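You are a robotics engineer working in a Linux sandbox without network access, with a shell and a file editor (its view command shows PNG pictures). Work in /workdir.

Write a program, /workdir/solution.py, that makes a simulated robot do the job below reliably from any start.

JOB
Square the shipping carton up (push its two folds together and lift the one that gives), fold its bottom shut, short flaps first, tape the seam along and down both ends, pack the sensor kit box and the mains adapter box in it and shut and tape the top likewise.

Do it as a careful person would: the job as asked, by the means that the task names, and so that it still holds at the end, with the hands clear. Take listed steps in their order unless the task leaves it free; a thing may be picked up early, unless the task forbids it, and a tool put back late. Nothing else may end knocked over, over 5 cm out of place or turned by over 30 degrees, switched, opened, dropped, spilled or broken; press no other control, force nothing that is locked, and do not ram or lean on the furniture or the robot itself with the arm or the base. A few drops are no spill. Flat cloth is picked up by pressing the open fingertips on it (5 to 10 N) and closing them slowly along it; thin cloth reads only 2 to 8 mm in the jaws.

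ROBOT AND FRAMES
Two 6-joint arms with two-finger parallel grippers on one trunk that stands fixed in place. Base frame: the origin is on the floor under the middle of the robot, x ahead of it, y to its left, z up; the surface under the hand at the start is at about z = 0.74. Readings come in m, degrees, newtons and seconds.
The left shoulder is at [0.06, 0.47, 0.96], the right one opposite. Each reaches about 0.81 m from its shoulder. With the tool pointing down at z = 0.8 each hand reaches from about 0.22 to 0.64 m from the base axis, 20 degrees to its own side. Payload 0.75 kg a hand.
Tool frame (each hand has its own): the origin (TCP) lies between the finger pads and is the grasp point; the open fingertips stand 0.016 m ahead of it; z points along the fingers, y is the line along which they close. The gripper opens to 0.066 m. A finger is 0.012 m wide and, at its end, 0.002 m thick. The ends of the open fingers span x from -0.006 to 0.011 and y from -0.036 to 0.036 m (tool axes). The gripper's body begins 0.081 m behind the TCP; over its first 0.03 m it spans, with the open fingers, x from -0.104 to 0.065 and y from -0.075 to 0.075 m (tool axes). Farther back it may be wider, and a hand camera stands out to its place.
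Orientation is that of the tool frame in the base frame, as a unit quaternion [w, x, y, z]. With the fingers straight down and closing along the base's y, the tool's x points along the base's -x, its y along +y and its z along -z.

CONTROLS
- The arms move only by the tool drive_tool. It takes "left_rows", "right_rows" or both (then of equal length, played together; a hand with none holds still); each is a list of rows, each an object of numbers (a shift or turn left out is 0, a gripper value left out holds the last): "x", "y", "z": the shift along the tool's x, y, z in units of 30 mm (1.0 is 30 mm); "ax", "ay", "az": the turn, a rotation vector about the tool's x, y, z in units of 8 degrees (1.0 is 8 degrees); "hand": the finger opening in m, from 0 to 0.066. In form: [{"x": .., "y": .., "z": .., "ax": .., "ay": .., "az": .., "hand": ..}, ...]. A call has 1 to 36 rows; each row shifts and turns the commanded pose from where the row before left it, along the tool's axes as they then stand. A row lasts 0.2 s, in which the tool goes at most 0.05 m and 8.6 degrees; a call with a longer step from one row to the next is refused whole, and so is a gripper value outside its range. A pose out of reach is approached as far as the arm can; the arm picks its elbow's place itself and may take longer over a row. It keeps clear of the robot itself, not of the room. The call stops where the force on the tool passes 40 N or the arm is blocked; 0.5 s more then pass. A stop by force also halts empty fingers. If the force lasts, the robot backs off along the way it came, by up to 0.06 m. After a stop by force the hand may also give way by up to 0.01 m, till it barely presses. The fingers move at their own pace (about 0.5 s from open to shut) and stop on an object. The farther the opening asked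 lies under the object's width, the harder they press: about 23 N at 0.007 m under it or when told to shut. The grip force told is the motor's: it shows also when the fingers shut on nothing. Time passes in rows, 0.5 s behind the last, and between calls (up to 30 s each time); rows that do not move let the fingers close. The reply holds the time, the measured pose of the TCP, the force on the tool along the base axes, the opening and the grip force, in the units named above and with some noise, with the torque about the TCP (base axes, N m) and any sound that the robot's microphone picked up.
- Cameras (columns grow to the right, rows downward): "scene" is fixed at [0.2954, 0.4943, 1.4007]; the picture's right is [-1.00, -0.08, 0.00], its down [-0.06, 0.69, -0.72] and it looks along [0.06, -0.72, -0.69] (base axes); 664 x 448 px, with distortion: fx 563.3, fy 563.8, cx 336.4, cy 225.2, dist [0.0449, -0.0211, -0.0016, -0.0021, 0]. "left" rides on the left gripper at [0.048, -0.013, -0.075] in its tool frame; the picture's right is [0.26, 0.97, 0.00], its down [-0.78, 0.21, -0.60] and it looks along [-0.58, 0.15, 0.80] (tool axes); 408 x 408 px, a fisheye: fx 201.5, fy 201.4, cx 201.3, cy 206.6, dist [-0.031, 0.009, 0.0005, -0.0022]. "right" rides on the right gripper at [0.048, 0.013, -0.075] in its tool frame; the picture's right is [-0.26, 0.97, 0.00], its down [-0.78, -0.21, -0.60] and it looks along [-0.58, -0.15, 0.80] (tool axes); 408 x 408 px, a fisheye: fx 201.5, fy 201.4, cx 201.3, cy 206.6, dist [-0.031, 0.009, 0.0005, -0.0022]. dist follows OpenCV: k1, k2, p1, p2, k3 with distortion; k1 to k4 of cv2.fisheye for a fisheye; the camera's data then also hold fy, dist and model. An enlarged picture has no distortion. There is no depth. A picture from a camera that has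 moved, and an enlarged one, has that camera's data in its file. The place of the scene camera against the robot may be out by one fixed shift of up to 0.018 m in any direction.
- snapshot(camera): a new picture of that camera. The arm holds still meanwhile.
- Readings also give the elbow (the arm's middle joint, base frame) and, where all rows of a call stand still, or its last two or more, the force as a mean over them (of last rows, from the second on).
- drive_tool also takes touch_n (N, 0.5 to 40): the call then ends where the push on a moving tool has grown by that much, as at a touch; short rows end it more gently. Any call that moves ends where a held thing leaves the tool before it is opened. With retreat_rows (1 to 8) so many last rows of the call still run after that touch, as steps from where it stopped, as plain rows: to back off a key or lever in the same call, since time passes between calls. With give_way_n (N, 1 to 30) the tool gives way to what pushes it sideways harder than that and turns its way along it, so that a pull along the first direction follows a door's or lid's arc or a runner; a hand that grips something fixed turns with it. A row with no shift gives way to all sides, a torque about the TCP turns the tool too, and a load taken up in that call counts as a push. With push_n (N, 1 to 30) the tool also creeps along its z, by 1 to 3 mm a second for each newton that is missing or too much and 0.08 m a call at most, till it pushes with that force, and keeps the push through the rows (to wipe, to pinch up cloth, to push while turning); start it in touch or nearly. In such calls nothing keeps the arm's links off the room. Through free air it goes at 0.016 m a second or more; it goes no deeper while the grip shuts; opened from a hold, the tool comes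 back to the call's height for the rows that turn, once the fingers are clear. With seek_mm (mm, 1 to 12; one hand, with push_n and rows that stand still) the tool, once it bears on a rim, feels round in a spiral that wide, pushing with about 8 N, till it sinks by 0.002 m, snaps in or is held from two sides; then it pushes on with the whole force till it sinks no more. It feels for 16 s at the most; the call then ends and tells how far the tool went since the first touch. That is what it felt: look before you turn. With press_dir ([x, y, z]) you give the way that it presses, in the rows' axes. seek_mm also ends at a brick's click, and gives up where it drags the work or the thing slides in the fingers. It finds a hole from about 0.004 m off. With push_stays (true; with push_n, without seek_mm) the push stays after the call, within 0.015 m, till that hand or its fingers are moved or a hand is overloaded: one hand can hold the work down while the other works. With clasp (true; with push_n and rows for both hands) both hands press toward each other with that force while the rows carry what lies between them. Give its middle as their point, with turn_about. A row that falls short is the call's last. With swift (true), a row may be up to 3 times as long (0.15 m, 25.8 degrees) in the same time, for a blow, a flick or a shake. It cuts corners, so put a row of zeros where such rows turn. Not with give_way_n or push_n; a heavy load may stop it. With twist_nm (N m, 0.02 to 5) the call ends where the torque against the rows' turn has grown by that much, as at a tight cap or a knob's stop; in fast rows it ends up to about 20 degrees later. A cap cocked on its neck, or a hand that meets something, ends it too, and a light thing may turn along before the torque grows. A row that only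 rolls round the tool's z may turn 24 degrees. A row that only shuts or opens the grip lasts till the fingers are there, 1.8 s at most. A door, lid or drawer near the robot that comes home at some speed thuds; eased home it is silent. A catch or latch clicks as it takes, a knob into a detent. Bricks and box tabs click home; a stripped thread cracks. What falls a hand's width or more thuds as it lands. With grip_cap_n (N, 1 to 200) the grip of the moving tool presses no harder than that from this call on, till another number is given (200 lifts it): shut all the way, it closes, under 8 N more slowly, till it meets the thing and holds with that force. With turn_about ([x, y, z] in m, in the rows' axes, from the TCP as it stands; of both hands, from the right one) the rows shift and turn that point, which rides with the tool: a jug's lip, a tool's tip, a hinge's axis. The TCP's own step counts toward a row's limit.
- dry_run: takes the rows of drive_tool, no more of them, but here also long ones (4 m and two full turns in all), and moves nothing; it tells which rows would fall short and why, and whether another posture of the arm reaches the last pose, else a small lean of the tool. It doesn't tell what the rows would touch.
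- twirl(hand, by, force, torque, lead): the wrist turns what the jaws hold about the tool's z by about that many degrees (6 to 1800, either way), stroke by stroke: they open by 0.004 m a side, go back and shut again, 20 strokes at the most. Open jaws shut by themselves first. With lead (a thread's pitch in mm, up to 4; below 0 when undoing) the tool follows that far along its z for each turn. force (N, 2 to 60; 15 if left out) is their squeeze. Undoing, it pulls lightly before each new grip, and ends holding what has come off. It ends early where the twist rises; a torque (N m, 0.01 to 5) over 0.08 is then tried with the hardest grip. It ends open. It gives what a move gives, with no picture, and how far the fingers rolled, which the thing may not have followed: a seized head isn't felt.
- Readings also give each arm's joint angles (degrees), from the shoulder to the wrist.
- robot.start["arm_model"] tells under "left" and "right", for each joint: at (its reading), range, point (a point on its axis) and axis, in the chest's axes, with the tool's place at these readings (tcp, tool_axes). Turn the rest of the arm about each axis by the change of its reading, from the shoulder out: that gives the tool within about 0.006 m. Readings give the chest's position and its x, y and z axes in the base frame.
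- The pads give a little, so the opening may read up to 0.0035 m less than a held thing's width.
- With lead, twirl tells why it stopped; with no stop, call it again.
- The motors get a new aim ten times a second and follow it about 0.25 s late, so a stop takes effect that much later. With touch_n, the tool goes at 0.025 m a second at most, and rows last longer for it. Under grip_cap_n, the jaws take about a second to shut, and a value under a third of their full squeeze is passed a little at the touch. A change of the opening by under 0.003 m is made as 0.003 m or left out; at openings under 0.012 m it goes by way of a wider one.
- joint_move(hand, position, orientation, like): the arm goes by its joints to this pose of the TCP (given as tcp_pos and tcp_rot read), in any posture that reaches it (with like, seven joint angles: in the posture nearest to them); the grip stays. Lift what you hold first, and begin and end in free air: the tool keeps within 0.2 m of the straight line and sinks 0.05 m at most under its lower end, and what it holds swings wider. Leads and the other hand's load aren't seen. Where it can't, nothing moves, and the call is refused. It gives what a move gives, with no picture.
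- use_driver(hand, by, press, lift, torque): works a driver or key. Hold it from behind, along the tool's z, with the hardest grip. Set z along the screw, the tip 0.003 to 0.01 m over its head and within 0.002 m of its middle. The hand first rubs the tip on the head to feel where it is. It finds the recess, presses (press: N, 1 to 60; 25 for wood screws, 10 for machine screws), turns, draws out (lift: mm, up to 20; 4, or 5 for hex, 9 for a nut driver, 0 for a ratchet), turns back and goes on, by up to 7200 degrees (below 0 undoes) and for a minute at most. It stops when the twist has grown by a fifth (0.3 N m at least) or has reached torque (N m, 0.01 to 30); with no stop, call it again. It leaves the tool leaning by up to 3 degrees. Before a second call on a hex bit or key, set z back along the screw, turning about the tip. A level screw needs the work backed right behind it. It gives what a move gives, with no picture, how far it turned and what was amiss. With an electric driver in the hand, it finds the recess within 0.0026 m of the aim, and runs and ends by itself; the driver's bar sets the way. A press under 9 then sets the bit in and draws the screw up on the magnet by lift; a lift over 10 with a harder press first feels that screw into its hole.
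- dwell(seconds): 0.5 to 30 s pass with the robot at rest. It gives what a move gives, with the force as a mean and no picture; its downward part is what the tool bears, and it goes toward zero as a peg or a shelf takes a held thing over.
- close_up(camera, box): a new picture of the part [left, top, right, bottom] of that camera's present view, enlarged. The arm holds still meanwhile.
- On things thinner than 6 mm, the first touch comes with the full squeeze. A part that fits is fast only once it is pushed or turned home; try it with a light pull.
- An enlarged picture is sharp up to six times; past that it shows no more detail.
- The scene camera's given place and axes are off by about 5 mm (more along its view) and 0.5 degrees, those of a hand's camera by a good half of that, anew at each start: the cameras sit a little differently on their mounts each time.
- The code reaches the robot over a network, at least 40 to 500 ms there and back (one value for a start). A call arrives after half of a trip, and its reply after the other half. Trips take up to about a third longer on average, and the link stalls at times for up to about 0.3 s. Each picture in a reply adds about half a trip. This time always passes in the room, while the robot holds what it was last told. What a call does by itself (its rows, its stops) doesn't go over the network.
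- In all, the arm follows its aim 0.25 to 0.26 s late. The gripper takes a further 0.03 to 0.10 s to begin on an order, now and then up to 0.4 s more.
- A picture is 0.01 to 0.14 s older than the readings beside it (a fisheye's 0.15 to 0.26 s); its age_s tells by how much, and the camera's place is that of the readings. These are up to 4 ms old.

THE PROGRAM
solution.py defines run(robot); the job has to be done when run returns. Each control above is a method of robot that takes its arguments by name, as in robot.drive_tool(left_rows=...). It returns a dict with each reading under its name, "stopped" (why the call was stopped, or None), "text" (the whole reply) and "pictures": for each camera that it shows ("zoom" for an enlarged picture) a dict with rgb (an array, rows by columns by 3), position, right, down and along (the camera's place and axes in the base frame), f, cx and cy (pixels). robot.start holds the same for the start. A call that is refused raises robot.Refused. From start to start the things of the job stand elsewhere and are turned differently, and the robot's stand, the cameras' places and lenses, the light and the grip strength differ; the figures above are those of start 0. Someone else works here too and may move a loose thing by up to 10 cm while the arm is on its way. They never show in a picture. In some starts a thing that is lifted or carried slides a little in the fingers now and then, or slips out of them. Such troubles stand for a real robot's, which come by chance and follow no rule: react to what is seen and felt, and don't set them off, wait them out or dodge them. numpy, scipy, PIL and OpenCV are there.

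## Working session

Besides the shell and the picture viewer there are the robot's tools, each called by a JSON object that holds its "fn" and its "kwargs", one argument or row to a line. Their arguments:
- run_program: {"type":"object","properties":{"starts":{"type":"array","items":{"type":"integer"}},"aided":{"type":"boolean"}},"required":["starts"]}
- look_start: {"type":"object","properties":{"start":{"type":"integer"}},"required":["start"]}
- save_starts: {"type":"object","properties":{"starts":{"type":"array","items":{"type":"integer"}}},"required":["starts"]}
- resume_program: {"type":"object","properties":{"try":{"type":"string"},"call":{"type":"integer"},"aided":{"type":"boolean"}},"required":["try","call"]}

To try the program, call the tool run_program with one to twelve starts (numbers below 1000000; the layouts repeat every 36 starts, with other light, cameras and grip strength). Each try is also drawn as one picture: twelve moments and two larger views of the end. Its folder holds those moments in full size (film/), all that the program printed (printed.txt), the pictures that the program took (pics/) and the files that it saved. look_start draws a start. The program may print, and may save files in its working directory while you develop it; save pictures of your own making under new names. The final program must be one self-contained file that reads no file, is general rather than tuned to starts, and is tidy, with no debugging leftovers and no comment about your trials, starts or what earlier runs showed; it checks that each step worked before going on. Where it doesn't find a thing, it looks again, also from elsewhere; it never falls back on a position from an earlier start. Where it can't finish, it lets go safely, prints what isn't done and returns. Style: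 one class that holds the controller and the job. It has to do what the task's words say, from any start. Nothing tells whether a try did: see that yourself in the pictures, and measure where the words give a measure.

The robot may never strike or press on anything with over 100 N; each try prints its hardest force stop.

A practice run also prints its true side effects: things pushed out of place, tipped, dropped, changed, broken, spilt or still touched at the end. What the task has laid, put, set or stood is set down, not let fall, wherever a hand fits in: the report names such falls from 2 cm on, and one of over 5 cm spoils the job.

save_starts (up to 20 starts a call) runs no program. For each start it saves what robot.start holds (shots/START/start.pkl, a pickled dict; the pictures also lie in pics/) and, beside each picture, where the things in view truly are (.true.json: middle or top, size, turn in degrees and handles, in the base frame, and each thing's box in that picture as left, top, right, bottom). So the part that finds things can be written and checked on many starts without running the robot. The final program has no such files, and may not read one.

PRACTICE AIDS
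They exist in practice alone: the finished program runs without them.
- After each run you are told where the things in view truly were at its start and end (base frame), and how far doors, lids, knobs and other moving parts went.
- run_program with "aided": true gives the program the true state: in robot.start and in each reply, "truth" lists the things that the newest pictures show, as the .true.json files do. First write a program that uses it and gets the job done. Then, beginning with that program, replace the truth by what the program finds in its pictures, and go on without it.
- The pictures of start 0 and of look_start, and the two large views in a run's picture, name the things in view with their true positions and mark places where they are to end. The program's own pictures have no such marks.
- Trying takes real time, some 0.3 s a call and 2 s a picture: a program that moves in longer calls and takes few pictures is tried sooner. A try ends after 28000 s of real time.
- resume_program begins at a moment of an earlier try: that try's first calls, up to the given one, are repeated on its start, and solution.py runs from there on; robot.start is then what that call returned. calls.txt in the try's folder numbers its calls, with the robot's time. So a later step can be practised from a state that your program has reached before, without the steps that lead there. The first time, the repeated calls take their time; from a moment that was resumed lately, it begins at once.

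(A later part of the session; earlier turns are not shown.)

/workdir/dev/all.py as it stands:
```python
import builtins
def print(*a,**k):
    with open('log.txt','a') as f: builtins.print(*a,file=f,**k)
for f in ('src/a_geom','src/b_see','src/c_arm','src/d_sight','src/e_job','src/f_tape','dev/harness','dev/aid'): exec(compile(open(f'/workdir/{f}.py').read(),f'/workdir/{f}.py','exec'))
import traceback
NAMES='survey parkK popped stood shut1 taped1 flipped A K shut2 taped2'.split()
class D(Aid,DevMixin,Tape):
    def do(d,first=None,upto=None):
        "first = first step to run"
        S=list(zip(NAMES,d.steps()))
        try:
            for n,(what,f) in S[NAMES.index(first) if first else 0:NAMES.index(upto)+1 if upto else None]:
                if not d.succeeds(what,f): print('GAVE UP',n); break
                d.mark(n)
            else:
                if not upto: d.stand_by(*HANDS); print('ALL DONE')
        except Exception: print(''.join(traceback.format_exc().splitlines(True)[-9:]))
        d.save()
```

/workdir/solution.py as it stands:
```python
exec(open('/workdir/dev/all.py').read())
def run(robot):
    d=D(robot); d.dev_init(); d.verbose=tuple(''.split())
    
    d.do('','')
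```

```bash
cd /workdir; tail -20 /tmp/off/log.txt; cat dev/offline.py; cat tmp/off.sh; cat go.sh; wc -l src/*.py
```

```text
restored 107_start4 parkK 114.6 114.6 0.0
   goal [ 0.39  -0.06   0.747] -90
    self.swing(hand, self.inverse(hand, way[0], bend), grip)
    ~~~~~~~~~~^^^^^^^^^^^^^^^^^^^^^^^^^^^^^^^^^^^^^^^^^^^^^^
  File "/workdir/src/c_arm.py", line 297, in swing
    self.play({hand: path}, None if grip is None else {hand: grip}, {hand: np.zeros(3)})
    ~~~~~~~~~^^^^^^^^^^^^^^^^^^^^^^^^^^^^^^^^^^^^^^^^^^^^^^^^^^^^^^^^^^^^^^^^^^^^^^^^^^^
  File "/workdir/dev/offline.py", line 51, in spied
    play(paths,*a,**k); d.heard+=' rip'*(d.push['right']@d.push['right']>20)
                                 ~~~~~~^^~~~~~~~~~~~~~~~~~~~~~~~~~~~~~~~~~~~
TypeError: can't multiply sequence by non-int of type 'numpy.bool'

# dry check of solution.py with a perfectly tracking stand-in: offline.py RUN MARK  |  offline.py start N
import sys,glob,pickle,os,numpy as np
from scipy.spatial.transform import Rotation
os.makedirs('/tmp/off',exist_ok=True); os.chdir('/tmp/off')
G={'__name__':'sol'}; exec(open('/workdir/solution.py').read(),G)
Arms=G.get('Arms') or G['Packer']; HANDS=G['HANDS']
S0=pickle.load(open('/workdir/shots/0/start.pkl','rb'))
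class Fake:
    Refused=RuntimeError
    def __init__(s):
        s.start=S0; s.a=Arms.__new__(Arms); s.a.offset={h:np.zeros(6) for h in HANDS}; s.a.shoulder={h:np.array([0.06,0.47*G['SIDE'][h],0.96]) for h in HANDS}
        if sys.argv[1]=='start':
            sys.path.insert(0,'/workdir/dev'); import layouts
            st=pickle.load(open(f'/workdir/shots/{sys.argv[2]}/start.pkl','rb')); s.t=0; s.truth=list(layouts.things(int(sys.argv[2])).values())
            s.q={h:np.array(st[h+'_joint angles'])[[0,1,3,4,5,6]] for h in HANDS}; s.cmd={h:s.a.forward(h,s.q[h]) for h in HANDS}; s.w={h:0.066 for h in HANDS}
        else:
            M=pickle.load(open(glob.glob(f'/workdir/runs/{sys.argv[1]}*/marks.pkl')[0],'rb')); s.t=[k for k in M if M[k]['_name']==sys.argv[2]][-1]
            d=pickle.loads(M[s.t]['d']); s.q={h:d['target'][h]-d['offset'][h] for h in HANDS}; s.cmd=dict(d['command']); s.truth=list(d['_truth'].values()); s.w=d.get('_w',{h:0.0 for h in HANDS})
        s.start=s.reply()
    def reply(s):
        r={'time_s':s.t,'stopped':None,'text':'','truth':s.truth,'pictures':{**S0['pictures'],'zoom':S0['pictures']['scene']}}
        for h in HANDS:
            p,R=s.cmd[h]; x,y,z,w=Rotation.from_matrix(R).as_quat()
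            r.update({h+'_tcp_pos':list(p),h+'_tcp_rot':[w,x,y,z],h+'_force':[0,0,0],h+'_wrist_torque':[0,0,0],h+'_grip_width':s.w[h],h+'_gripper_force':0,h+'_joint angles':list(np.insert(s.q[h],2,0))})
        return r
    def drive_tool(s,**k):
        for h in HANDS:
            for row in k.get(h+'_rows',[]):
                p,R=s.cmd[h]; g=lambda *n:np.array([row.get(i,0) for i in n])
                assert np.linalg.norm(g('x','y','z'))*0.03<=0.05 and np.linalg.norm(g('ax','ay','az'))*8<=8.6
                s.cmd[h]=p+R@g('x','y','z')*0.03,R@Rotation.from_rotvec(np.radians(g('ax','ay','az')*8)).as_matrix(); s.w[h]=row.get('hand',s.w[h])
                o=[q for b in(1,-1) if (q:=s.a.inverse(h,s.cmd[h],b)) is not None]
                if o: s.q[h]=min(o,key=lambda q:np.abs(q-s.q[h]).sum())
        s.t+=0.5+0.2*max(len(k.get(h+'_rows',[])) for h in HANDS); return s.reply()
    def __getattr__(s,n): return lambda **k:s.reply()
G['OFFLINE']=True
if 'D' in G and len(sys.argv)>3:
    D=G['D']; F=Fake(); d=D(F); d.dev_init(sys.argv[1])
    d.recheck=lambda n,v:0; d.find=lambda n,v=():None; d.see_gun_in_hand=lambda:True; d.is_taped=lambda:True; d.is_bottom_up=lambda:d.stance=='inverted'; d.fit_carton=lambda v,s,g,sp,sh=3:(np.array(g,float),1); d.mark=lambda n:print('mark',n,round(F.t))
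    d.yielding=lambda h,q,f:0; d.look=lambda h:None; d.seen=lambda *a:None; d.note=lambda t:None; d.save=lambda:None
    def grip(**k):
        for h,w in k.items():
            near=min((n for n in d.things if n!=G['PACK']),key=lambda n:np.linalg.norm(d.things[n][0]-d.tips(h)))
            F.w[h]=w if w>0.04 else 0.0215 if near==G['GUN'] else G['BOXES'][near][1]
        d.state=F.reply()
    play=d.play
    def spied(paths,*a,**k):
        n=len(next(iter(paths.values()))); q={h:np.array(paths.get(h,[d.target[h]]*n)) for h in HANDS}
        (A,ra),(B,rb)=(d.spheres(h,q[h]) for h in HANDS); g=(np.linalg.norm(A[:,:,None]-B[:,None],axis=-1)-ra[:,None]-rb); i=np.unravel_index(g.argmin(),g.shape)
        if g.min()<0.012: import inspect; print('NEAR',round(g.min()*1000),i[1:],[f.function for f in inspect.stack()[1:6] if f.function not in('go','succeeds','do')],'\n')
        play(paths,*a,**k); d.heard+=' rip'*(d.push['right']@d.push['right']>20)
    d.play=spied
    d.grip=grip; d.do(sys.argv[2],sys.argv[3]); sys.exit()
G['run'](Fake())
#!/bin/bash
# off.sh RUN FIRST UPTO
rm -f /tmp/off/log.txt; cd /workdir; timeout 500 python -W ignore dev/offline.py $1 $2 ${3:-taped2} 2>&1 | tr '\n' ' '; echo; grep -v -E "true|^   (confirm|recheck)" /tmp/off/log.txt | cut -c1-150 | tail -${4:-25}
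#!/bin/bash
# go.sh SRC FIRST UPTO [verbose] [pre python] [post python]
cat > /workdir/solution.py <<F
exec(open('/workdir/dev/all.py').read())
def run(robot):
    d=D(robot); d.dev_init(${1:+'$1'}); d.verbose=tuple('$4'.split())
    $5
    d.do('$2','$3')
    $6
F
mkdir -p /workdir/hist; cat /workdir/src/*.py > /workdir/hist/$(date +%d%H%M%S).py
   166 src/a_geom.py
   260 src/b_see.py
   332 src/c_arm.py
   192 src/d_sight.py
   598 src/e_job.py
   333 src/f_tape.py
  1881 total
```

```bash
cd /workdir; cat src/c_arm.py
```

```text
class Arms:
    def __init__(self, robot):
        self.robot = robot
        self.state = robot.start
        self.shoulder = {h: vec(0.06, 0.47 * SIDE[h], 0.96) for h in HANDS}
        self.offset = {h: np.zeros(6) for h in HANDS}
        self.command = {h: self.reading(h)[1] for h in HANDS}
        self.in_step = {h: False for h in HANDS}
        self.target = {h: self.joints(h) for h in HANDS}
        self.bias = {h: np.zeros(6) for h in HANDS}
        self.trend = {h: np.zeros(6) for h in HANDS}
        self.push = {h: np.zeros(3) for h in HANDS}
        self.working_point = {h: TIP * Z for h in HANDS}
        self.solids = {"deck": block((-0.13, 0, DECK - 0.2), (0.6, 1.6, 0.4))}
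        self.held = {}
        self.bumps = {h: [] for h in HANDS}
        self.heard = ""
        self.random = np.random.default_rng(0)

    # ---- readings

    def call(self, name, **arguments):
        reply = getattr(self.robot, name)(**arguments)
        if "left_tcp_pos" in reply:
            self.state = reply
        self.heard += reply["text"].partition("heard:")[2].partition("\n")[0]
        for h in HANDS if reply.get("stopped") else ():
            self.command[h], self.target[h] = self.reading(h)[1], self.joints(h)
            self.bias[h], self.push[h], self.in_step[h] = np.zeros(6), np.zeros(3), False
        return reply

    def reading(self, hand):
        """The joint angles and the tool's pose as the motors tell them."""
        w, x, y, z = self.state[hand + "_tcp_rot"]
        pose = vec(*self.state[hand + "_tcp_pos"]), Rotation.from_quat([x, y, z, w]).as_matrix()
        return vec(*self.state[hand + "_joint angles"])[JOINTS], pose

    def corrected(self, hand, q, pose):
        """The tool's true pose at a reading, by the joint offsets that the calibration has found."""
        (p0, R0), (p1, R1) = self.forward(hand, q), self.forward(hand, q + self.offset[hand])
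        return pose[0] + p1 - p0, R1 @ R0.T @ pose[1]

    def pose(self, hand):
        return self.corrected(hand, *self.reading(hand))

    def tips(self, hand):
        p, R = self.pose(hand)
        return p + TIP * R[:, 2]

    def joints(self, hand):
        return self.reading(hand)[0] + self.offset[hand]

    def opening(self, hand):
        return self.state[hand + "_grip_width"]

    def has_lost(self, hand):
        return hand in self.held and self.opening(hand) < self.held[hand]["width"] - 0.006

    def goal(self, hand):
        return self.forward(hand, self.target[hand])

    # ---- kinematics

    def links(self, hand, q):
        """Elbow, wrist, TCP, tool axes and joint axes for one set of joint angles or an array of them."""
        q = np.asarray(q, float)
        s = -SIDE[hand]
        R1 = turn(2, s * q[..., 0])
        R2 = R1 @ turn(1, q[..., 1])
        R3 = R2 @ turn(1, q[..., 2])
        R4 = R3 @ turn(2, s * q[..., 3])
        R = R4 @ turn(1, q[..., 4]) @ turn(2, s * q[..., 5])
        elbow = self.shoulder[hand] + R2 @ ELBOW
        wrist = elbow + FOREARM * R3[..., 2]
        axes = [s * R1[..., 2], R1[..., 1], R1[..., 1], s * R3[..., 2], R4[..., 1], s * R[..., 2]]
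        return elbow, wrist, wrist + HAND * R[..., 2], R, axes

    def forward(self, hand, q):
        return self.links(hand, q)[2:4]

    def levers(self, hand, q, point):
        """For each joint, its axis and how far it shifts a point of the tool per radian."""
        elbow, wrist, tcp, R, axes = self.links(hand, q)
        pivots = np.array([self.shoulder[hand]] * 2 + [elbow] + [wrist] * 3)
        return np.array(axes), np.cross(axes, tcp + R @ point - pivots)

    def yielding(self, hand, q, force):
        """How far the soft joints give (degrees) when the hand's working point presses with a force."""
        return np.degrees(self.levers(hand, q, self.working_point[hand])[1] @ force / STIFFNESS)

    def spare(self, hand, q):
        """How many degrees joint angles keep from the joints' limits and from a straight wrist or elbow."""
        q = q - self.offset[hand]
        return min((q - LOW).min(), (HIGH - q).min(), np.abs(q[..., 4]).min() - 8, (q[..., 2].min() - 21) / 2.5)

    def inverse(self, hand, pose, bend):
        """Joint angles for a pose with the wrist bent to the side `bend` (+1 or -1); None if out of reach."""
        p, R = pose
        s = -SIDE[hand]
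        w = p - HAND * R[:, 2] - self.shoulder[hand]
        upper, lean = np.linalg.norm(ELBOW), np.arctan2(ELBOW[0], ELBOW[2])
        c = (w @ w - upper ** 2 - FOREARM ** 2) / (2 * upper * FOREARM)
        if abs(c) > 0.99:
            return None
        e = np.arccos(c)
        q2 = np.arctan2(np.hypot(w[0], w[1]), w[2]) - np.arctan2(FOREARM * np.sin(e), upper + FOREARM * c) - lean
        M = (turn(2, bearing(w)) @ turn(1, np.degrees(q2 + e + lean))).T @ R
        q = np.degrees([s * np.arctan2(w[1], w[0]), q2, e + lean,
                        s * np.arctan2(bend * M[1, 2], bend * M[0, 2]),
                        bend * np.arccos(np.clip(M[2, 2], -1, 1)),
                        s * np.arctan2(bend * M[2, 1], -bend * M[2, 0])])
        return q if self.spare(hand, q) >= 0 else None

    def follow(self, hand, poses, bend):
        """Joint angles along a row of close poses; None if the wrist would jump or a pose is out of reach."""
        path = []
        for pose in poses:
            q = self.inverse(hand, pose, bend)
            if q is None or (path and np.abs(q - path[-1]).max() > 60):
                return None
            path.append(q)

    # ---- keeping clear

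    def spheres(self, hand, q, width=None, loaded=True):
        """Balls that cover the hand, its load and the arm: centres (..., n, 3) and radii."""
        y = (self.opening(hand) if width is None else width) / 2
        fingers = [(0, s * (y + out), z, r) for s in (-1, 1)
                   for out, z, r in ((0.001, 0.009, 0.007), (0.004, -0.008, 0.011), (0.008, -0.03, 0.017),
                                     (0.012, -0.058, 0.024))]
        body = [(0, -0.056, -0.092, 0.021), (0, 0.056, -0.092, 0.021), (0, 0, -0.1, 0.035),
                (0.047, -0.013 * SIDE[hand], -0.088, 0.02), (-0.08, 0, -0.1, 0.028), (-0.05, 0, -0.125, 0.028),
                (0, 0, -0.15, 0.035)]
        local = np.vstack([fingers, body, *([self.held[hand]["balls"]] if loaded and hand in self.held else [])])
        elbow, wrist, tcp, R, _ = self.links(hand, q)
        tool = tcp[..., None, :] + np.einsum("...ij,nj->...ni", R, local[:, :3])
        arm = [wrist + (elbow - wrist) * t for t in np.linspace(0, 1, 6)]
        arm += [elbow + (self.shoulder[hand] - elbow) * t for t in (0.25, 0.5, 0.75, 1)]
        return np.concatenate([tool, np.stack(arm, -2)], -2), np.r_[local[:, 3], [0.038] * 6, [0.05] * 4]

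    def clearance(self, hand, q, ignore=(), width=None):
        """The least distance of the arm at each set of joint angles from the known things and from the robot."""
        points, radii = self.spheres(hand, q, width, "load" not in ignore)
        low = slice(8 * ("table" in ignore), -2)
        gaps = [(points[..., low, 2] - TABLE - radii[low]).min(-1)]
        gaps += [(gap_to(solid, points) - radii).min(-1) for name, solid in self.solids.items() if name not in ignore]
        pairs = [(points[..., 8:-10, :], radii[8:-10], points[..., -8:, :], radii[-8:] - 0.02)]
        if "mate" not in ignore:
            mate = HANDS[hand == "left"]
            pairs.append((points, radii, *self.spheres(mate, self.target[mate])))
        for a, ra, b, rb in pairs:
            apart = np.linalg.norm(a[..., :, None, :] - b[..., None, :, :], axis=-1) - ra[:, None] - rb
            gaps.append(apart.min((-1, -2)))
        return np.min(gaps, axis=0)

    def choose(self, options, ignore=(), width=None, bends=(1, -1)):
        """Of (hand, poses, merit) options, the one that its arm goes through most freely: hand, poses, bend, score."""
        best = None, None, None, 0
        for hand, way, merit in sorted(options, key=lambda option: -option[2]):
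            for bend in bends if 12 * merit > best[3] else ():
                path = self.follow(hand, between(way), bend)
                if path is not None:
                    gap = self.clearance(hand, path, ["mate", *ignore], width).min()
                    detour = np.abs(path[0] - self.target[hand]).max() / (600 if hand in self.held else 4000)
                    bumps = sum(np.abs(path - q).max(1).min() < 12 for q in self.bumps[hand])
                    score = min(self.spare(hand, path) + 2, 1000 * gap, 12) * merit * (1 - detour) * 0.3 ** bumps
                    if score > best[3]:
                        best = hand, way, bend, score
        return best

    def route(self, hand, end):
        """Corners in joint space from where the arm is to `end`, clear of everything known."""
        start = self.target[hand]
        weight = vec(1.0, 1.0, 0.8, 0.4, 0.5, 0.25)
        ends = self.clearance(hand, np.array([start, end]))

        def free(a, b):
            q = np.linspace(a, b, int(np.abs((b - a) * weight).max() / 1.5) + 2)
            need = 0.04
            for at, gap in zip((start, end), ends):
                need = np.minimum(need, gap - 0.002 + 0.001 * np.linalg.norm((q - at) * weight, axis=1))
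            return np.all(self.clearance(hand, q) >= need)

        line = [blend(self.forward(hand, start), self.forward(hand, end), t) for t in np.linspace(0, 1, 17)]
        arcs = (self.follow(hand, [(p + Z * lift * np.sin(np.pi * k / 16), R) for k, (p, R) in enumerate(line)], np.sign(end[4]))
                for lift in (0, 0.03, 0.06, 0.1, 0.14) if hand in self.held and start[4] * end[4] > 0)
        for corners in (*arcs, [start, end]):
            if corners is not None and all(map(free, corners, corners[1:])):
                return corners
        trees = [[(start, None)], [(end, None)]]
        for attempt in range(1500):
            mine, theirs = trees[attempt % 2], trees[1 - attempt % 2]
            base = mine[self.random.integers(len(mine))][0]
            q = base + self.random.normal(0, 12, 6) / weight + vec(0, -6, -3, 0, 0, 0)
            q = np.clip(q, np.maximum(LOW, vec(-40, -70, 20, -175, -105, -175)), HIGH)
            near = min(mine, key=lambda node: np.linalg.norm((node[0] - q) * weight))
            if not free(near[0], q):
                continue
            mine.append((q, near))
            near = min(theirs, key=lambda node: np.linalg.norm((node[0] - q) * weight))
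            if free(q, near[0]):
                halves = []
                for node in (mine[-1], near)[::1 - 2 * (attempt % 2)]:
                    halves.append([])
                    while node:
                        halves[-1].append(node[0])
                        node = node[1]
                corners = halves[0][::-1] + halves[1]
                for _ in range(40):
                    i = self.random.integers(1, len(corners) - 1) if len(corners) > 2 else 0
                    for share in (1, 0.5, 0.2) if i else ():
                        q = corners[i] + share * ((corners[i - 1] + corners[i + 1]) / 2 - corners[i])
                        if free(corners[i - 1], q) and free(q, corners[i + 1]):
                            corners[i:i + 1] = [] if share == 1 else [q]
                            break
                return corners
        raise Trouble(f"no clear way for the {hand} arm")

    # ---- moving

    def play(self, paths, grip=None, push=None, **options):
        """Run joint paths of equal length. `push` gives the force that a hand is to press with at each point."""
        count = len(next(iter(paths.values())))
        poses = {}
        for h, path in paths.items():
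            aims = []
            for q, force in zip(path, np.broadcast_to((push or {}).get(h, self.push[h]), (count, 3))):
                self.trend[h] = np.clip(self.trend[h] + (q - self.target[h]) / 0.15, -1, 1)
                self.target[h], self.push[h] = q, force
                aims.append(q - self.offset[h] + self.bias[h] + LAG * self.trend[h] - SAG + self.yielding(h, q, force))
            poses[h] = [self.command[h]] + list(zip(*self.forward(h, np.clip(aims, LOW - 1.5, HIGH + 1.5))))
        rows = {h: [] for h in paths}
        for i in range(count):
            parts = max(steps(poses[h][i], poses[h][i + 1], 0.048, 8.4) for h in paths)
            for h in paths:
                for k in range(parts):
                    (p0, R0), (p, R) = (blend(poses[h][i], poses[h][i + 1], t / parts) for t in (k, k + 1))
                    step = np.r_[R0.T @ (p - p0) / 0.03, np.degrees(rotvec(R0.T @ R)) / 8]
                    rows[h].append(dict(zip(("x", "y", "z", "ax", "ay", "az"), step.tolist())))
        for h in paths:
            self.command[h] = poses[h][-1]
            if grip and h in grip:
                rows[h][0]["hand"] = float(grip[h])
        for first in range(0, len(rows[h]), 36):
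            reply = self.call("drive_tool", **{h + "_rows": rows[h][first:first + 36] for h in rows}, **options)
            if reply["stopped"]:
                for h in paths:
                    self.bumps[h].append(self.target[h])
                raise Trouble(reply["stopped"].partition(" (the")[0])
            for h in paths:
                self.in_step[h] &= "out of reach" not in reply["text"]
                if self.has_lost(h):
                    raise Trouble(f"the {self.held[h]['name']} has slipped out")

    def go(self, pace=0.025, grip=None, push=None, **ways):
        """Move each named hand in straight lines through a pose or a list of poses, `pace` m a row.

        `push` gives the force that a hand is to press with at its pose, or one for each of its poses."""
        ways = {h: [self.goal(h)] + ([way] if isinstance(way, tuple) else list(way)) for h, way in ways.items()}
        pushes = {h: [self.push[h], *np.broadcast_to((push or {}).get(h, self.push[h]), (len(way) - 1, 3))]
                  for h, way in ways.items()}
        poses, forces = {h: [] for h in ways}, {h: [] for h in ways}
        for i in range(max(map(len, ways.values())) - 1):
            legs = {h: np.minimum((i, i + 1), len(way) - 1) for h, way in ways.items()}
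            parts = max(steps(ways[h][a], ways[h][b], pace, min(7, 400 * pace)) for h, (a, b) in legs.items())
            for h, (a, b) in legs.items():
                poses[h] += [blend(ways[h][a], ways[h][b], (k + 1) / parts) for k in range(parts)]
                forces[h] += list(np.linspace(pushes[h][a], pushes[h][b], parts + 1)[1:])
        paths = {h: self.follow(h, poses[h], np.sign(self.target[h][4])) for h in ways}
        require(all(path is not None for path in paths.values()), "a move lies out of reach")
        self.play(paths, grip, forces)

    def shift(self, pace=0.025, grip=None, **moves):
        """Move hands by vectors, ending any push."""
        self.go(pace, grip, {h: np.zeros(3) for h in moves},
                **{h: (self.goal(h)[0] + move, self.goal(h)[1]) for h, move in moves.items()})

    def approach(self, *choices, grip=None, exactly=True):
        """Take hands through free air to the first poses of their chosen ways, and give the ways by hand."""
        for hand, way, bend, _ in choices:
            if hand is None:
                raise Trouble("no hand can reach")
            self.swing(hand, self.inverse(hand, way[0], bend), grip)
        if exactly:
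            self.settle(*(choice[0] for choice in choices))
        return {choice[0]: choice[1] for choice in choices}

    def swing(self, hand, end, grip=None):
        corners, path = self.route(hand, end), []
        for a, b in zip(corners, corners[1:]):
            fine = list(zip(*self.forward(hand, np.linspace(a, b, 21))))
            parts = max(20 * max(steps(p, q, 0.04, 7.5, whole=False) for p, q in zip(fine, fine[1:])),
                        np.abs(b - a).max() / 8)
            path += list(np.linspace(a, b, int(parts * (1.3 if hand in self.held else 1)) + 2)[1:])
        self.bias[hand] = np.zeros(6)
        self.play({hand: path}, None if grip is None else {hand: grip}, {hand: np.zeros(3)})
        if not self.in_step[hand] or np.linalg.norm(self.pose(hand)[0] - self.goal(hand)[0]) > 0.015:
            p, R = self.command[hand]
            x, y, z, w = Rotation.from_matrix(R).as_quat().tolist()
            with suppress(self.robot.Refused):
                self.call("joint_move", hand=hand, position=p.tolist(), orientation=[w, x, y, z],
                          like=list(self.state[hand + "_joint angles"]))
                self.in_step[hand] = True

    def settle(self, *hands, within=0.002):
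        """Take out what the soft joints lag behind their aim, in free air."""
        for _ in range(4):
            off = [h for h in hands if np.linalg.norm(self.pose(h)[0] - self.goal(h)[0]) > within]
            if not off:
                break
            for h in off:
                short = self.target[h] - self.joints(h)
                self.bias[h] = np.clip(self.bias[h] + 0.7 * short, -2, 2)
                self.trend[h] = np.clip(self.trend[h] + short / 0.2, -1, 1)
            self.play({h: [self.target[h]] * 2 for h in off})

    def grip(self, **widths):
        self.call("drive_tool", **{h + "_rows": [{"hand": float(w)}] for h, w in widths.items()})

    def release(self, hand, width=0.066):
        self.grip(**{hand: width})
        self.held.pop(hand, None)
        self.working_point[hand] = TIP * Z

    def back_off(self):
        """Draw both hands back and up from whatever they touch, as far as they can go."""
        for h in HANDS:
            if self.tips(h)[2] < TABLE + 0.22:
                for move in (-0.03 * self.goal(h)[1][:, 2], 0.03 * Z, 0.03 * Z):
                    with suppress(Trouble):
                        self.shift(0.012, **{h: move})
```

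```bash
cd /workdir; sed -n 1,330p src/e_job.py
```

```text
class Job(Sight):
    def __init__(self, robot):
        super().__init__(robot)
        self.stance, self.flaps, self.shear = "flat", dict.fromkeys(FLAPS, 0.0), 0.0
        self.last_seen, self.views, self.packed = [], [], set()
        self.pitches = cycle((58, 54, 61))
        self.gun_home, self.strip_laid, self.steer, self.firmness = None, False, 0.0, 1.0

    def station(self):
        return float(np.clip(0.39, self.edge + 0.11, self.edge + 0.21))

    def middle(self):
        return vec(self.station(), 0, 90)

    # ---- the two boxes

    def grips_on(self, name):
        centre, yaw = self.things[name]
        tools = [(aim(yaw + back, pitch, roll), 1 + pitch / 45 - roll / 900) for back in (0, 180) for pitch in (90, 76, 62, 48)
                 for roll in (0, 180)]
        return [(h, [(centre + Z * up - R[:, 2] * off, R) for up, off in ((0.012, 0.08), (0.012, 0), (0.07, 0))], merit)
                for h in HANDS for R, merit in tools]

    def come_to(self, name, choice, width=0.066, within=0.02):
        """Take a hand to the start of the way that `choice()` gives for a thing, until the thing is seen to have stayed.

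        Gives the hand, and the way moved to where the thing now shows."""
        for _ in range(4):
            before, yaw = self.things[name]
            chosen = choice()
            self.stand_by(*(h for h in HANDS if chosen[0] not in (h, None)))
            (hand, way), = self.approach(chosen, grip=width).items()
            if self.recheck(name, [self.look(hand)]) < within:
                self.note("pick " + name)
                centre, now = self.things[name]
                swing = turn(2, wrap(now - yaw, 180))
                return hand, [(centre + swing @ (p - before), swing @ R) for p, R in way]
        raise Trouble(f"the {name} doesn't stay put")

    def pick(self, name, grips):
        """Lift a box by the best of the grips that `grips(name)` offers; gives the hand."""
        hand, way = self.come_to(name, lambda: self.choose(grips(name), [name], 0.066))
        self.go(0.015, **{hand: blend(way[0], way[1], 0.6)})
        self.settle(hand)
        self.go(0.01, **{hand: way[1]})
        self.grip(**{hand: 0.03})
        if not 0.037 < self.opening(hand) < 0.059:
            self.release(hand)
            raise Trouble(f"the grip on the {name} missed")
        (p, R), (centre, yaw) = self.pose(hand), self.things[name]
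        self.hold(hand, name, R.T @ (centre - p) * (1, 0, 1), way[1][1].T @ turn(2, yaw), BOX_BALLS)
        del self.solids[name]
        self.go(0.012, **{hand: way[2]})
        return hand

    def hold(self, hand, name, offset, axes, balls):
        """Note what a hand holds, and where its middle and its axes lie in the tool's frame."""
        self.held[hand] = dict(name=name, offset=offset, axes=axes, width=self.opening(hand),
                               balls=np.c_[offset + balls[:, :3] @ axes.T, balls[:, 3]])

    def drawing_choice(self, name):
        """A way to draw a box towards the middle of the table with a fingertip on its lid."""
        centre, yaw = self.things[name]
        pull = 0.08 * unit(vec(self.station(), 0.05, centre[2]) - centre)
        ahead, options = heading(yaw) * np.sign(heading(yaw) @ pull), []
        for h, lead, swing, pitch, roll in product(HANDS, (0.15, 0.36), (0, -25, 25, -50, 50), (55, 45, 70, 39, 85), (90, -90, 0)):
            point = centre + Z * 0.02 + ahead * lead * BOXES[name][0]
            R = aim(bearing(point - self.shoulder[h]) + swing, pitch, roll)
            moves = (Z * 0.04 - 0.04 * R[:, 2], Z * 0.025, 0 * Z, pull, pull + Z * 0.04, pull + Z * 0.05 - 0.05 * R[:, 2])
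            options.append((h, [tips_at(point + move, R) for move in moves], 1 - lead - 0.2 * (pitch < 40)))
        return self.choose(options, [name], 0)

    def draw_nearer(self, name):
        """Draw a box that can't be gripped where it lies into the open."""
        hand, way = self.come_to(name, partial(self.drawing_choice, name))
        centre, yaw = self.things[name]
        self.grip(**{hand: 0})
        self.go(0.012, **{hand: way[1]})
        self.go(0.008, push={hand: -5 * Z}, **{hand: way[2]})
        self.go(0.008, **{hand: way[3]})
        self.go(0.012, push={hand: np.zeros(3)}, **{hand: way[4]})
        self.note_place(name, (*(centre + way[3][0] - way[2][0])[:2], yaw))
        self.go(0.02, {hand: 0.066}, **{hand: way[5]})
        self.recheck(name, [self.look(hand)])

    def put_on_deck(self, hand):
        name, offset, axes = (self.held[hand][key] for key in ("name", "offset", "axes"))
        spots = [vec(0.1, y, DECK + 0.02) for y in (0.085, -0.045, 0.215)]
        spots = [spot for spot in spots if all(np.linalg.norm(spot - self.things[other][0]) > 0.12 for other in BOXES if other != name)]
        options = [(hand, [(spot + Z * up - R @ offset, R) for up in (0.06, 0.003, 0.07)], 0.7 ** k)
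                   for k, spot in enumerate(spots) for yaw in range(0, 360, 30) for R in [turn(2, yaw) @ axes.T]]
        way = self.approach(self.choose(options, ["load"]))[hand]
        self.go(0.008, **{hand: way[1]})
        self.release(hand)
        p, R = way[1]
        self.note_place(name, (*(p + R @ offset)[:2], bearing(R @ axes[:, 0])), DECK)
        self.go(0.015, **{hand: way[2]})
        self.stand_by(hand)

    def clear_table(self):
        """Set both boxes aside, the easier one first."""
        for name in sorted(BOXES, key=lambda name: -max(self.choose(self.grips_on(name), [name], 0.066)[3], self.drawing_choice(name)[3] / 10)):
            self.park(name)
            self.mark('parkA')

    def park(self, name):
        """Set a box aside on the robot's deck, which clears the table and brings it within the left hand's reach."""
        if self.things[name][0][2] > DECK and self.choose(self.deck_grips(name), [name], 0.066)[0]:
            return
        for _ in range(3):
            if self.choose(self.grips_on(name), [name], 0.066)[3] > 3:
                break
            self.draw_nearer(name)
        self.put_on_deck(self.pick(name, self.grips_on))

    # ---- opening the carton

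    def see_pack(self):
        centre = self.things[PACK][0]
        attitudes = [(yaw, pitch) for pitch in (70, 58) for yaw in (55, 30, 80)]
        return self.recheck(PACK, [self.watch("right", centre, attitudes, 0.24)])

    def touch_down(self, ways):
        """Press the fingertips down at their ways' second poses; gives the ways, moved to the height at which they bear."""
        self.go(0.012, **{h: (way[1][0] + Z * 0.012, way[1][1]) for h, way in ways.items()})
        self.go(0.002, push={h: -4 * Z for h in ways}, **{h: (way[1][0] - Z * 0.002, way[1][1]) for h, way in ways.items()})
        return {h: [(p + Z * (self.pose(h)[0][2] - way[1][0][2] + 0.0012), R) for p, R in way] for h, way in ways.items()}

    def sliding_options(self, hand, goal, swing, reaches):
        """Ways for a fingertip amid a wall of the flat carton, on its hand's side, to slide the carton to a goal and turn it."""
        (centre, yaw), options = self.things[PACK], []
        side = heading(yaw) * SIDE[hand] * np.copysign(1, heading(yaw + swing / 2)[1])
        for reach, pitch, roll in product(reaches, (75, 62, 52), (90, -90)):
            points = [centre + (goal - centre) * share + turn(2, swing * share) @ side * reach + Z * 0.004 for share in np.linspace(0, 1, 4)]
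            R = aim(bearing(points[2] - self.shoulder[hand]), pitch, roll)
            if points[0][0] > self.edge + 0.02:
                options.append((hand, [tips_at(p, R) for p in (points[0] + Z * 0.045, *points, points[-1] + Z * 0.05)], 1 - abs(reach - 0.12)))
        return options

    def opening_room(self, centre, yaw, pitch):
        return min(10, least(self.opening_choices(centre, yaw, pitch)))

    def line_up_pack(self, pitch):
        """Slide the flat carton under the fingertips to where it can be opened, its folds to the left and right."""
        goals = [(vec(max(self.station() - nearer, self.edge + 0.115), y, TABLE + 0.007), square)
                 for nearer, square, y in product((0, 0.025, 0.05), (-90, -97), (-0.06, -0.045, -0.03))]
        goal, square = max(goals, key=lambda goal: min(self.opening_room(goal[0] + off, goal[1], pitch)
                                                       for off in (-0.015 * Y, 0.015 * Y, 0.01 * X)))
        if 'DRAW' in globals(): print('   goal', goal, square)
        for _ in range(7):
            self.see_pack()
            self.note("pack")
            centre, yaw = self.things[PACK]
            move, swing = goal - centre, np.clip(wrap(square - yaw), -40, 40)
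            if np.linalg.norm(move) < 0.03 and abs(swing) < 9 and self.opening_room(centre, yaw, pitch) > 1:
                return
            end = goal
            choices = [self.choose(self.sliding_options(h, end, swing, (0.12, 0.145, 0.08)), [PACK, "table"], 0) for h in HANDS]
            if not all(choice[0] for choice in choices):
                end, swing = centre + move * min(1, 0.12 / np.linalg.norm(move)), 0
                choices = [self.choose([way for h in HANDS for way in self.sliding_options(h, end, 0, (0, 0.08))], [PACK, "table"], 0)]
            ways = self.touch_down(self.approach(*choices, grip=0))
            self.go(0.01, push={h: 2 * unit(way[-2][0] - way[1][0] + 1e-6) - 3.5 * Z for h, way in ways.items()},
                    **{h: way[1:-1] for h, way in ways.items()})
            self.note("slid")
            self.go(0.012, push={h: np.zeros(3) for h in ways}, **{h: ways[h][-1] for h in ways})
            self.note_place(PACK, (*end[:2], yaw + swing))
            self.stand_by("left")
        raise Trouble("the flat carton doesn't slide into place")

    def opening_choices(self, centre, yaw, pitch):
        """Ways for the left hand to stop its fold, and for the right one to lift the other about the crease under it."""
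        u, base = heading(yaw), vec(*centre[:2], TABLE)
        stops = [(-0.197, 0.06), (-0.197, 0.001), (-0.172, 0.001), (-0.22, 0.008), (-0.27, 0.04)]
        heel = (0.194, 0.011 * heading(pitch)[0], 0)
        lifts = [(0.194, 0.06, 0), heel, heel, *((*((0.04, 0.002) + 0.154 * heading(a)[:2]), a) for a, _ in OPENING), (0.035, 0.195, 100)]
        left = [("left", [tips_at(base + u * s + Z * up, aim(yaw, 42, roll)) for s, up in stops], 1) for roll in (90, -90)]
        right = [("right", [tips_at(base + u * s + Z * up, aim(yaw + 180, np.interp(angle, (12, 55, 110), (pitch, *later))))
                            for s, up, angle in lifts], merit) for later, merit in (((78, 88), 1), ((74, 78), 0.6))]
        return self.choose(left, [PACK, "table"], 0), self.choose(right, [PACK, "table"], 0.03)

    def lift_fold(self, pitch):
        """Push the folds together and lift the right one, which gives, until the walls stand past the square.

        With its heel on the table, a finger at this pitch meets the fold on its crease, where the least force does."""
        centre, yaw = self.things[PACK]
        u, free = heading(yaw), {h: np.zeros(3) for h in HANDS}
        left, right = self.opening_choices(centre, yaw, pitch)
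        lift, stop = self.touch_down({**self.approach(right, grip=0.03), **self.approach(left, grip=0)}).values()
        self.go(push=free, left=stop[1], right=lift[1])
        self.settle(*HANDS, within=0.001)
        self.go(0.003, left=stop[2])
        self.go(push={"left": 4 * u, "right": -4 * u}, left=[stop[2]] * 6, right=lift[2])
        spans = []
        for k, (angle, force) in enumerate(OPENING):
            along, up, _ = force * heading(angle)
            poses = {"left": stop[2]} if k < 8 else {}
            self.go(0.008, push={"left": max(along, 1) * u - min(1 + k, 3) * Z, "right": -along * u - up * Z}, right=lift[k + 3], **poses)
            apart = self.tips("right") - self.tips("left")
            spans.append(np.linalg.norm(apart))
            self.note(f"pop {angle} {spans[-1]:.3f} {np.hypot(apart @ u - 2 * (LONG + SKIN), apart[2]):.3f}")
            slipped = k < 8 and np.hypot(apart @ u - 2 * (LONG + SKIN), apart[2]) < 0.125
            if slipped or (k == 4 and spans[4] > spans[1] - 0.01):
                self.go(0.01, push={"left": 3 * u - Z, "right": -3 * u}, left=stop[2], right=lift[3])
                self.go(0.01, push=free, left=stop[1::-1], right=[blend(lift[1], lift[0], 0.2), lift[0]])
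                raise Trouble("the flat carton doesn't open")
            if k == 5:
                del self.solids[PACK]
                self.place_carton("lying", *(centre - u * 0.03)[:2], yaw + 180, 20)
            if k == 7:
                self.go(0.015, push={"left": free["left"]}, left=stop[-2:])
        self.go(0.02, push=free, right=lift[-1])

    def square_up(self):
        if self.stance == "flat":
            pitch = next(self.pitches)
            self.line_up_pack(pitch)
            self.mark('lined')
            self.lift_fold(pitch)
        try:
            self.see_carton(spread=0.012, shear=12)
            require(self.shear < 50, "the carton has fallen flat again")
        except Trouble:
            self.stance, self.last_seen = "flat", []
            del self.solids["carton"]
            self.find(PACK)
            raise

    # ---- the opened carton

    def spot(self, along=0.0, across=0.0, up=0.0):
        """A point of the carton: along its seam to the left, across it to the near side, and up from its middle."""
        return self.carton[0] + self.carton[1] @ vec(along, across, up)

    def place_carton(self, stance, x, y, yaw, shear=0.0, **flaps):
        self.stance, self.place, self.shear = stance, vec(x, y, yaw), shear
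        self.flaps.update(flaps)
        self.carton = centre, C = carton_frame(stance, x, y, yaw, shear if stance == "lying" else 0)
        if stance == "lying":
            self.solids["carton"] = block(centre, (2 * (LONG + abs(C[:, 1] @ C[:, 0]) * WIDE), 0.25, 2 * (centre[2] - TABLE)), turn(2, yaw))
            return
        top = centre[2] + HIGH_HINGE
        self.solids["carton"] = block((x, y, (top + TABLE) / 2), (2 * (LONG + SKIN), 2 * (WIDE + SKIN), top - TABLE), C)
        for name, angle in self.flaps.items():
            hinge, axes = flap_frame(name, angle)
            size = (2 * abs(axes[:, 0] @ (LONG, WIDE, 0)), FLAP, 2 * SKIN)
            self.solids[name] = block(centre + C @ (hinge + axes[:, 1] * FLAP / 2), size, C @ axes)

    def carton_state(self, **flaps):
        return self.stance, np.r_[self.place, self.shear, list({**self.flaps, **flaps}.values())]

    def carton_views(self, *hands):
        point, turned = vec(*self.carton[0][:2], max(self.carton[0][2], 0.83)), wrap(self.place[2] - 90)
        return [self.watch(h, point, [(turned / (1 + (h == "left")) - SIDE[h] * yaw, pitch)
                                      for pitch in (50, 60, 42) for yaw in (55, 40, 70)], 0.27) for h in hands]

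    def fit_carton(self, views, stance, guess, spread, shear=3):
        """The carton's state near a guess, and the share of its outline that shows there."""
        shape = (shut_shape if min(guess[-2:]) > 80 else carton_shape)(stance)
        values, quality = self.locate(views, shape, guess, np.r_[spread, spread, 400 * spread, shear, [8] * 4])
        return values, quality * any(in_sight(view, vec(*values[:2], MIDDLE_HEIGHT[stance])) for view in views)

    def confirm_carton(self, hand):
        values, quality = self.fit_carton(self.carton_views(hand), *self.carton_state(), 0.008)
        if 'DRAW' in globals(): print('   confirm', ((values[:3] - self.place) * (1000, 1000, 1)).round(), round(quality, 2))
        require(quality > 0.42 and np.linalg.norm(values[:2] - self.place[:2]) < 0.02, "the carton has been moved")

    def see_carton(self, spread=0.008, shear=3):
        """Fit the carton to new views: as it should now be or as it was last seen, there or nearby."""
        states = [self.carton_state(), *self.last_seen]
        for elsewhere in (False, True):
            views = self.overview("left", (75,)) + self.overview("right", (75,)) if elsewhere else self.carton_views(*HANDS)
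            fits = []
            for move in NEARBY:
                for stance, guess in states:
                    moved = guess + np.r_[move, np.zeros(5)]
                    fits.append((stance, *self.fit_carton(views, stance, moved, 0.018 if any(move) else spread, shear)))
                stance, values, quality = max(fits, key=lambda fit: fit[2])
                if quality > 0.53:
                    break
            if quality > 0.42:
                self.place_carton(stance, *values[:4], **dict(zip(FLAPS, values[4:])))
                self.last_seen, self.views = [self.carton_state()], views
                self.seen(values, [fit[2] for fit in fits], states[0][1])
                return
        raise Trouble("can't find the carton")

    def clasp_ways(self, begin, end, rolls, tool_roll, contact, pitches, gaps=(0.035, 0.035)):
        """Both hands' poses for clasping the short walls and rolling the carton over about its seam to a new place."""
        first, last = begin[2], end[2]
        start = vec(*begin[:2], MIDDLE_HEIGHT[self.stance])
        finish = vec(*end[:2], MIDDLE_HEIGHT["inverted" if self.stance == "lying" else "upright"] + 0.003)
        a, b = (centre + turn(2, yaw) @ turn(0, roll) @ contact for centre, yaw, roll in zip((start, finish), (first, last), rolls))
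        middle = vec(*(a + b)[:2] / 2, 0.915)
        stages = [(a + Z * 0.03, first, 0, gaps), (a, first, 0, gaps), (a, first, 0, (0, 0)), (a + Z * 0.04, first, 0, (0, 0))]
        stages += [(middle, (first + last) / 2, share, (0, 0)) for share in np.linspace(0, 1, 7)]
        stages += [(b + Z * 0.03, last, 1, (0, 0)), (b, last, 1, (0, 0)), (b, last, 1, (0.035, 0.035)), (b + Z * 0.05, last, 1, (0.05, 0.05))]
        ways = {h: [] for h in HANDS}
        for point, yaw, share, offs in stages:
            C = turn(2, yaw) @ turn(0, rolls[0] + (rolls[1] - rolls[0]) * share)
            pitch = pitches[0] + (pitches[1] - pitches[0]) * (1 - np.cos(np.pi * share)) / 2
            for h, off in zip(HANDS, offs):
                tool = C @ aim(90 + 90 * SIDE[h], pitch, tool_roll)
                ways[h].append(tips_at(point + C[:, 0] * SIDE[h] * (LONG + SKIN + off), tool))
        return ways

    def clasp(self, choices, width, force):
        """Go through both hands' ways, pressing the fingertips on the short walls from the third pose on."""
        ways = self.approach(*choices, grip=width)
        across = [unit(left[0] - right[0]) * force for left, right in zip(ways["left"], ways["right"])]
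        for part, pace, pressing in ((slice(1, 2), 0.016, 0), (slice(2, 3), 0.008, 1), (slice(3, 4), 0.012, 1),
                                     (slice(4, -3), 0.013, 1), (slice(-3, -2), 0.008, 1), (slice(-2, None), 0.014, 0)):
            self.go(pace, push={h: -SIDE[h] * pressing * np.array(across[part]) for h in HANDS},
                    **{h: ways[h][part] for h in HANDS})
            self.note(f"clasp {part.start}")

    def on_carton(self, hand, ways, width, merits=None):
        options = [(hand, way, merit) for way, merit in zip(ways, merits or [1] * len(ways))]
        return self.choose(options, ["carton", *FLAPS], width)

    def best_clasp(self, options):
        return max(([self.on_carton(h, [ways[h]], 0.05) for h in HANDS] for ways in options), key=lambda pair: min(least(pair), 8))

    def from_above(self, hand, ways, width, merits):
        return self.on_carton(hand, [[(way[0][0] + Z * 0.05, way[0][1])] + way for way in ways], width, merits)

    def descend(self, *choices, grip):
        """Bring hands down along ways that were chosen from above, and give the rest of these ways by hand."""
        ways = {h: way[1:] for h, way in self.approach(*choices, grip=grip, exactly=False).items()}
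        self.go(0.015, **{h: way[0] for h, way in ways.items()})
```

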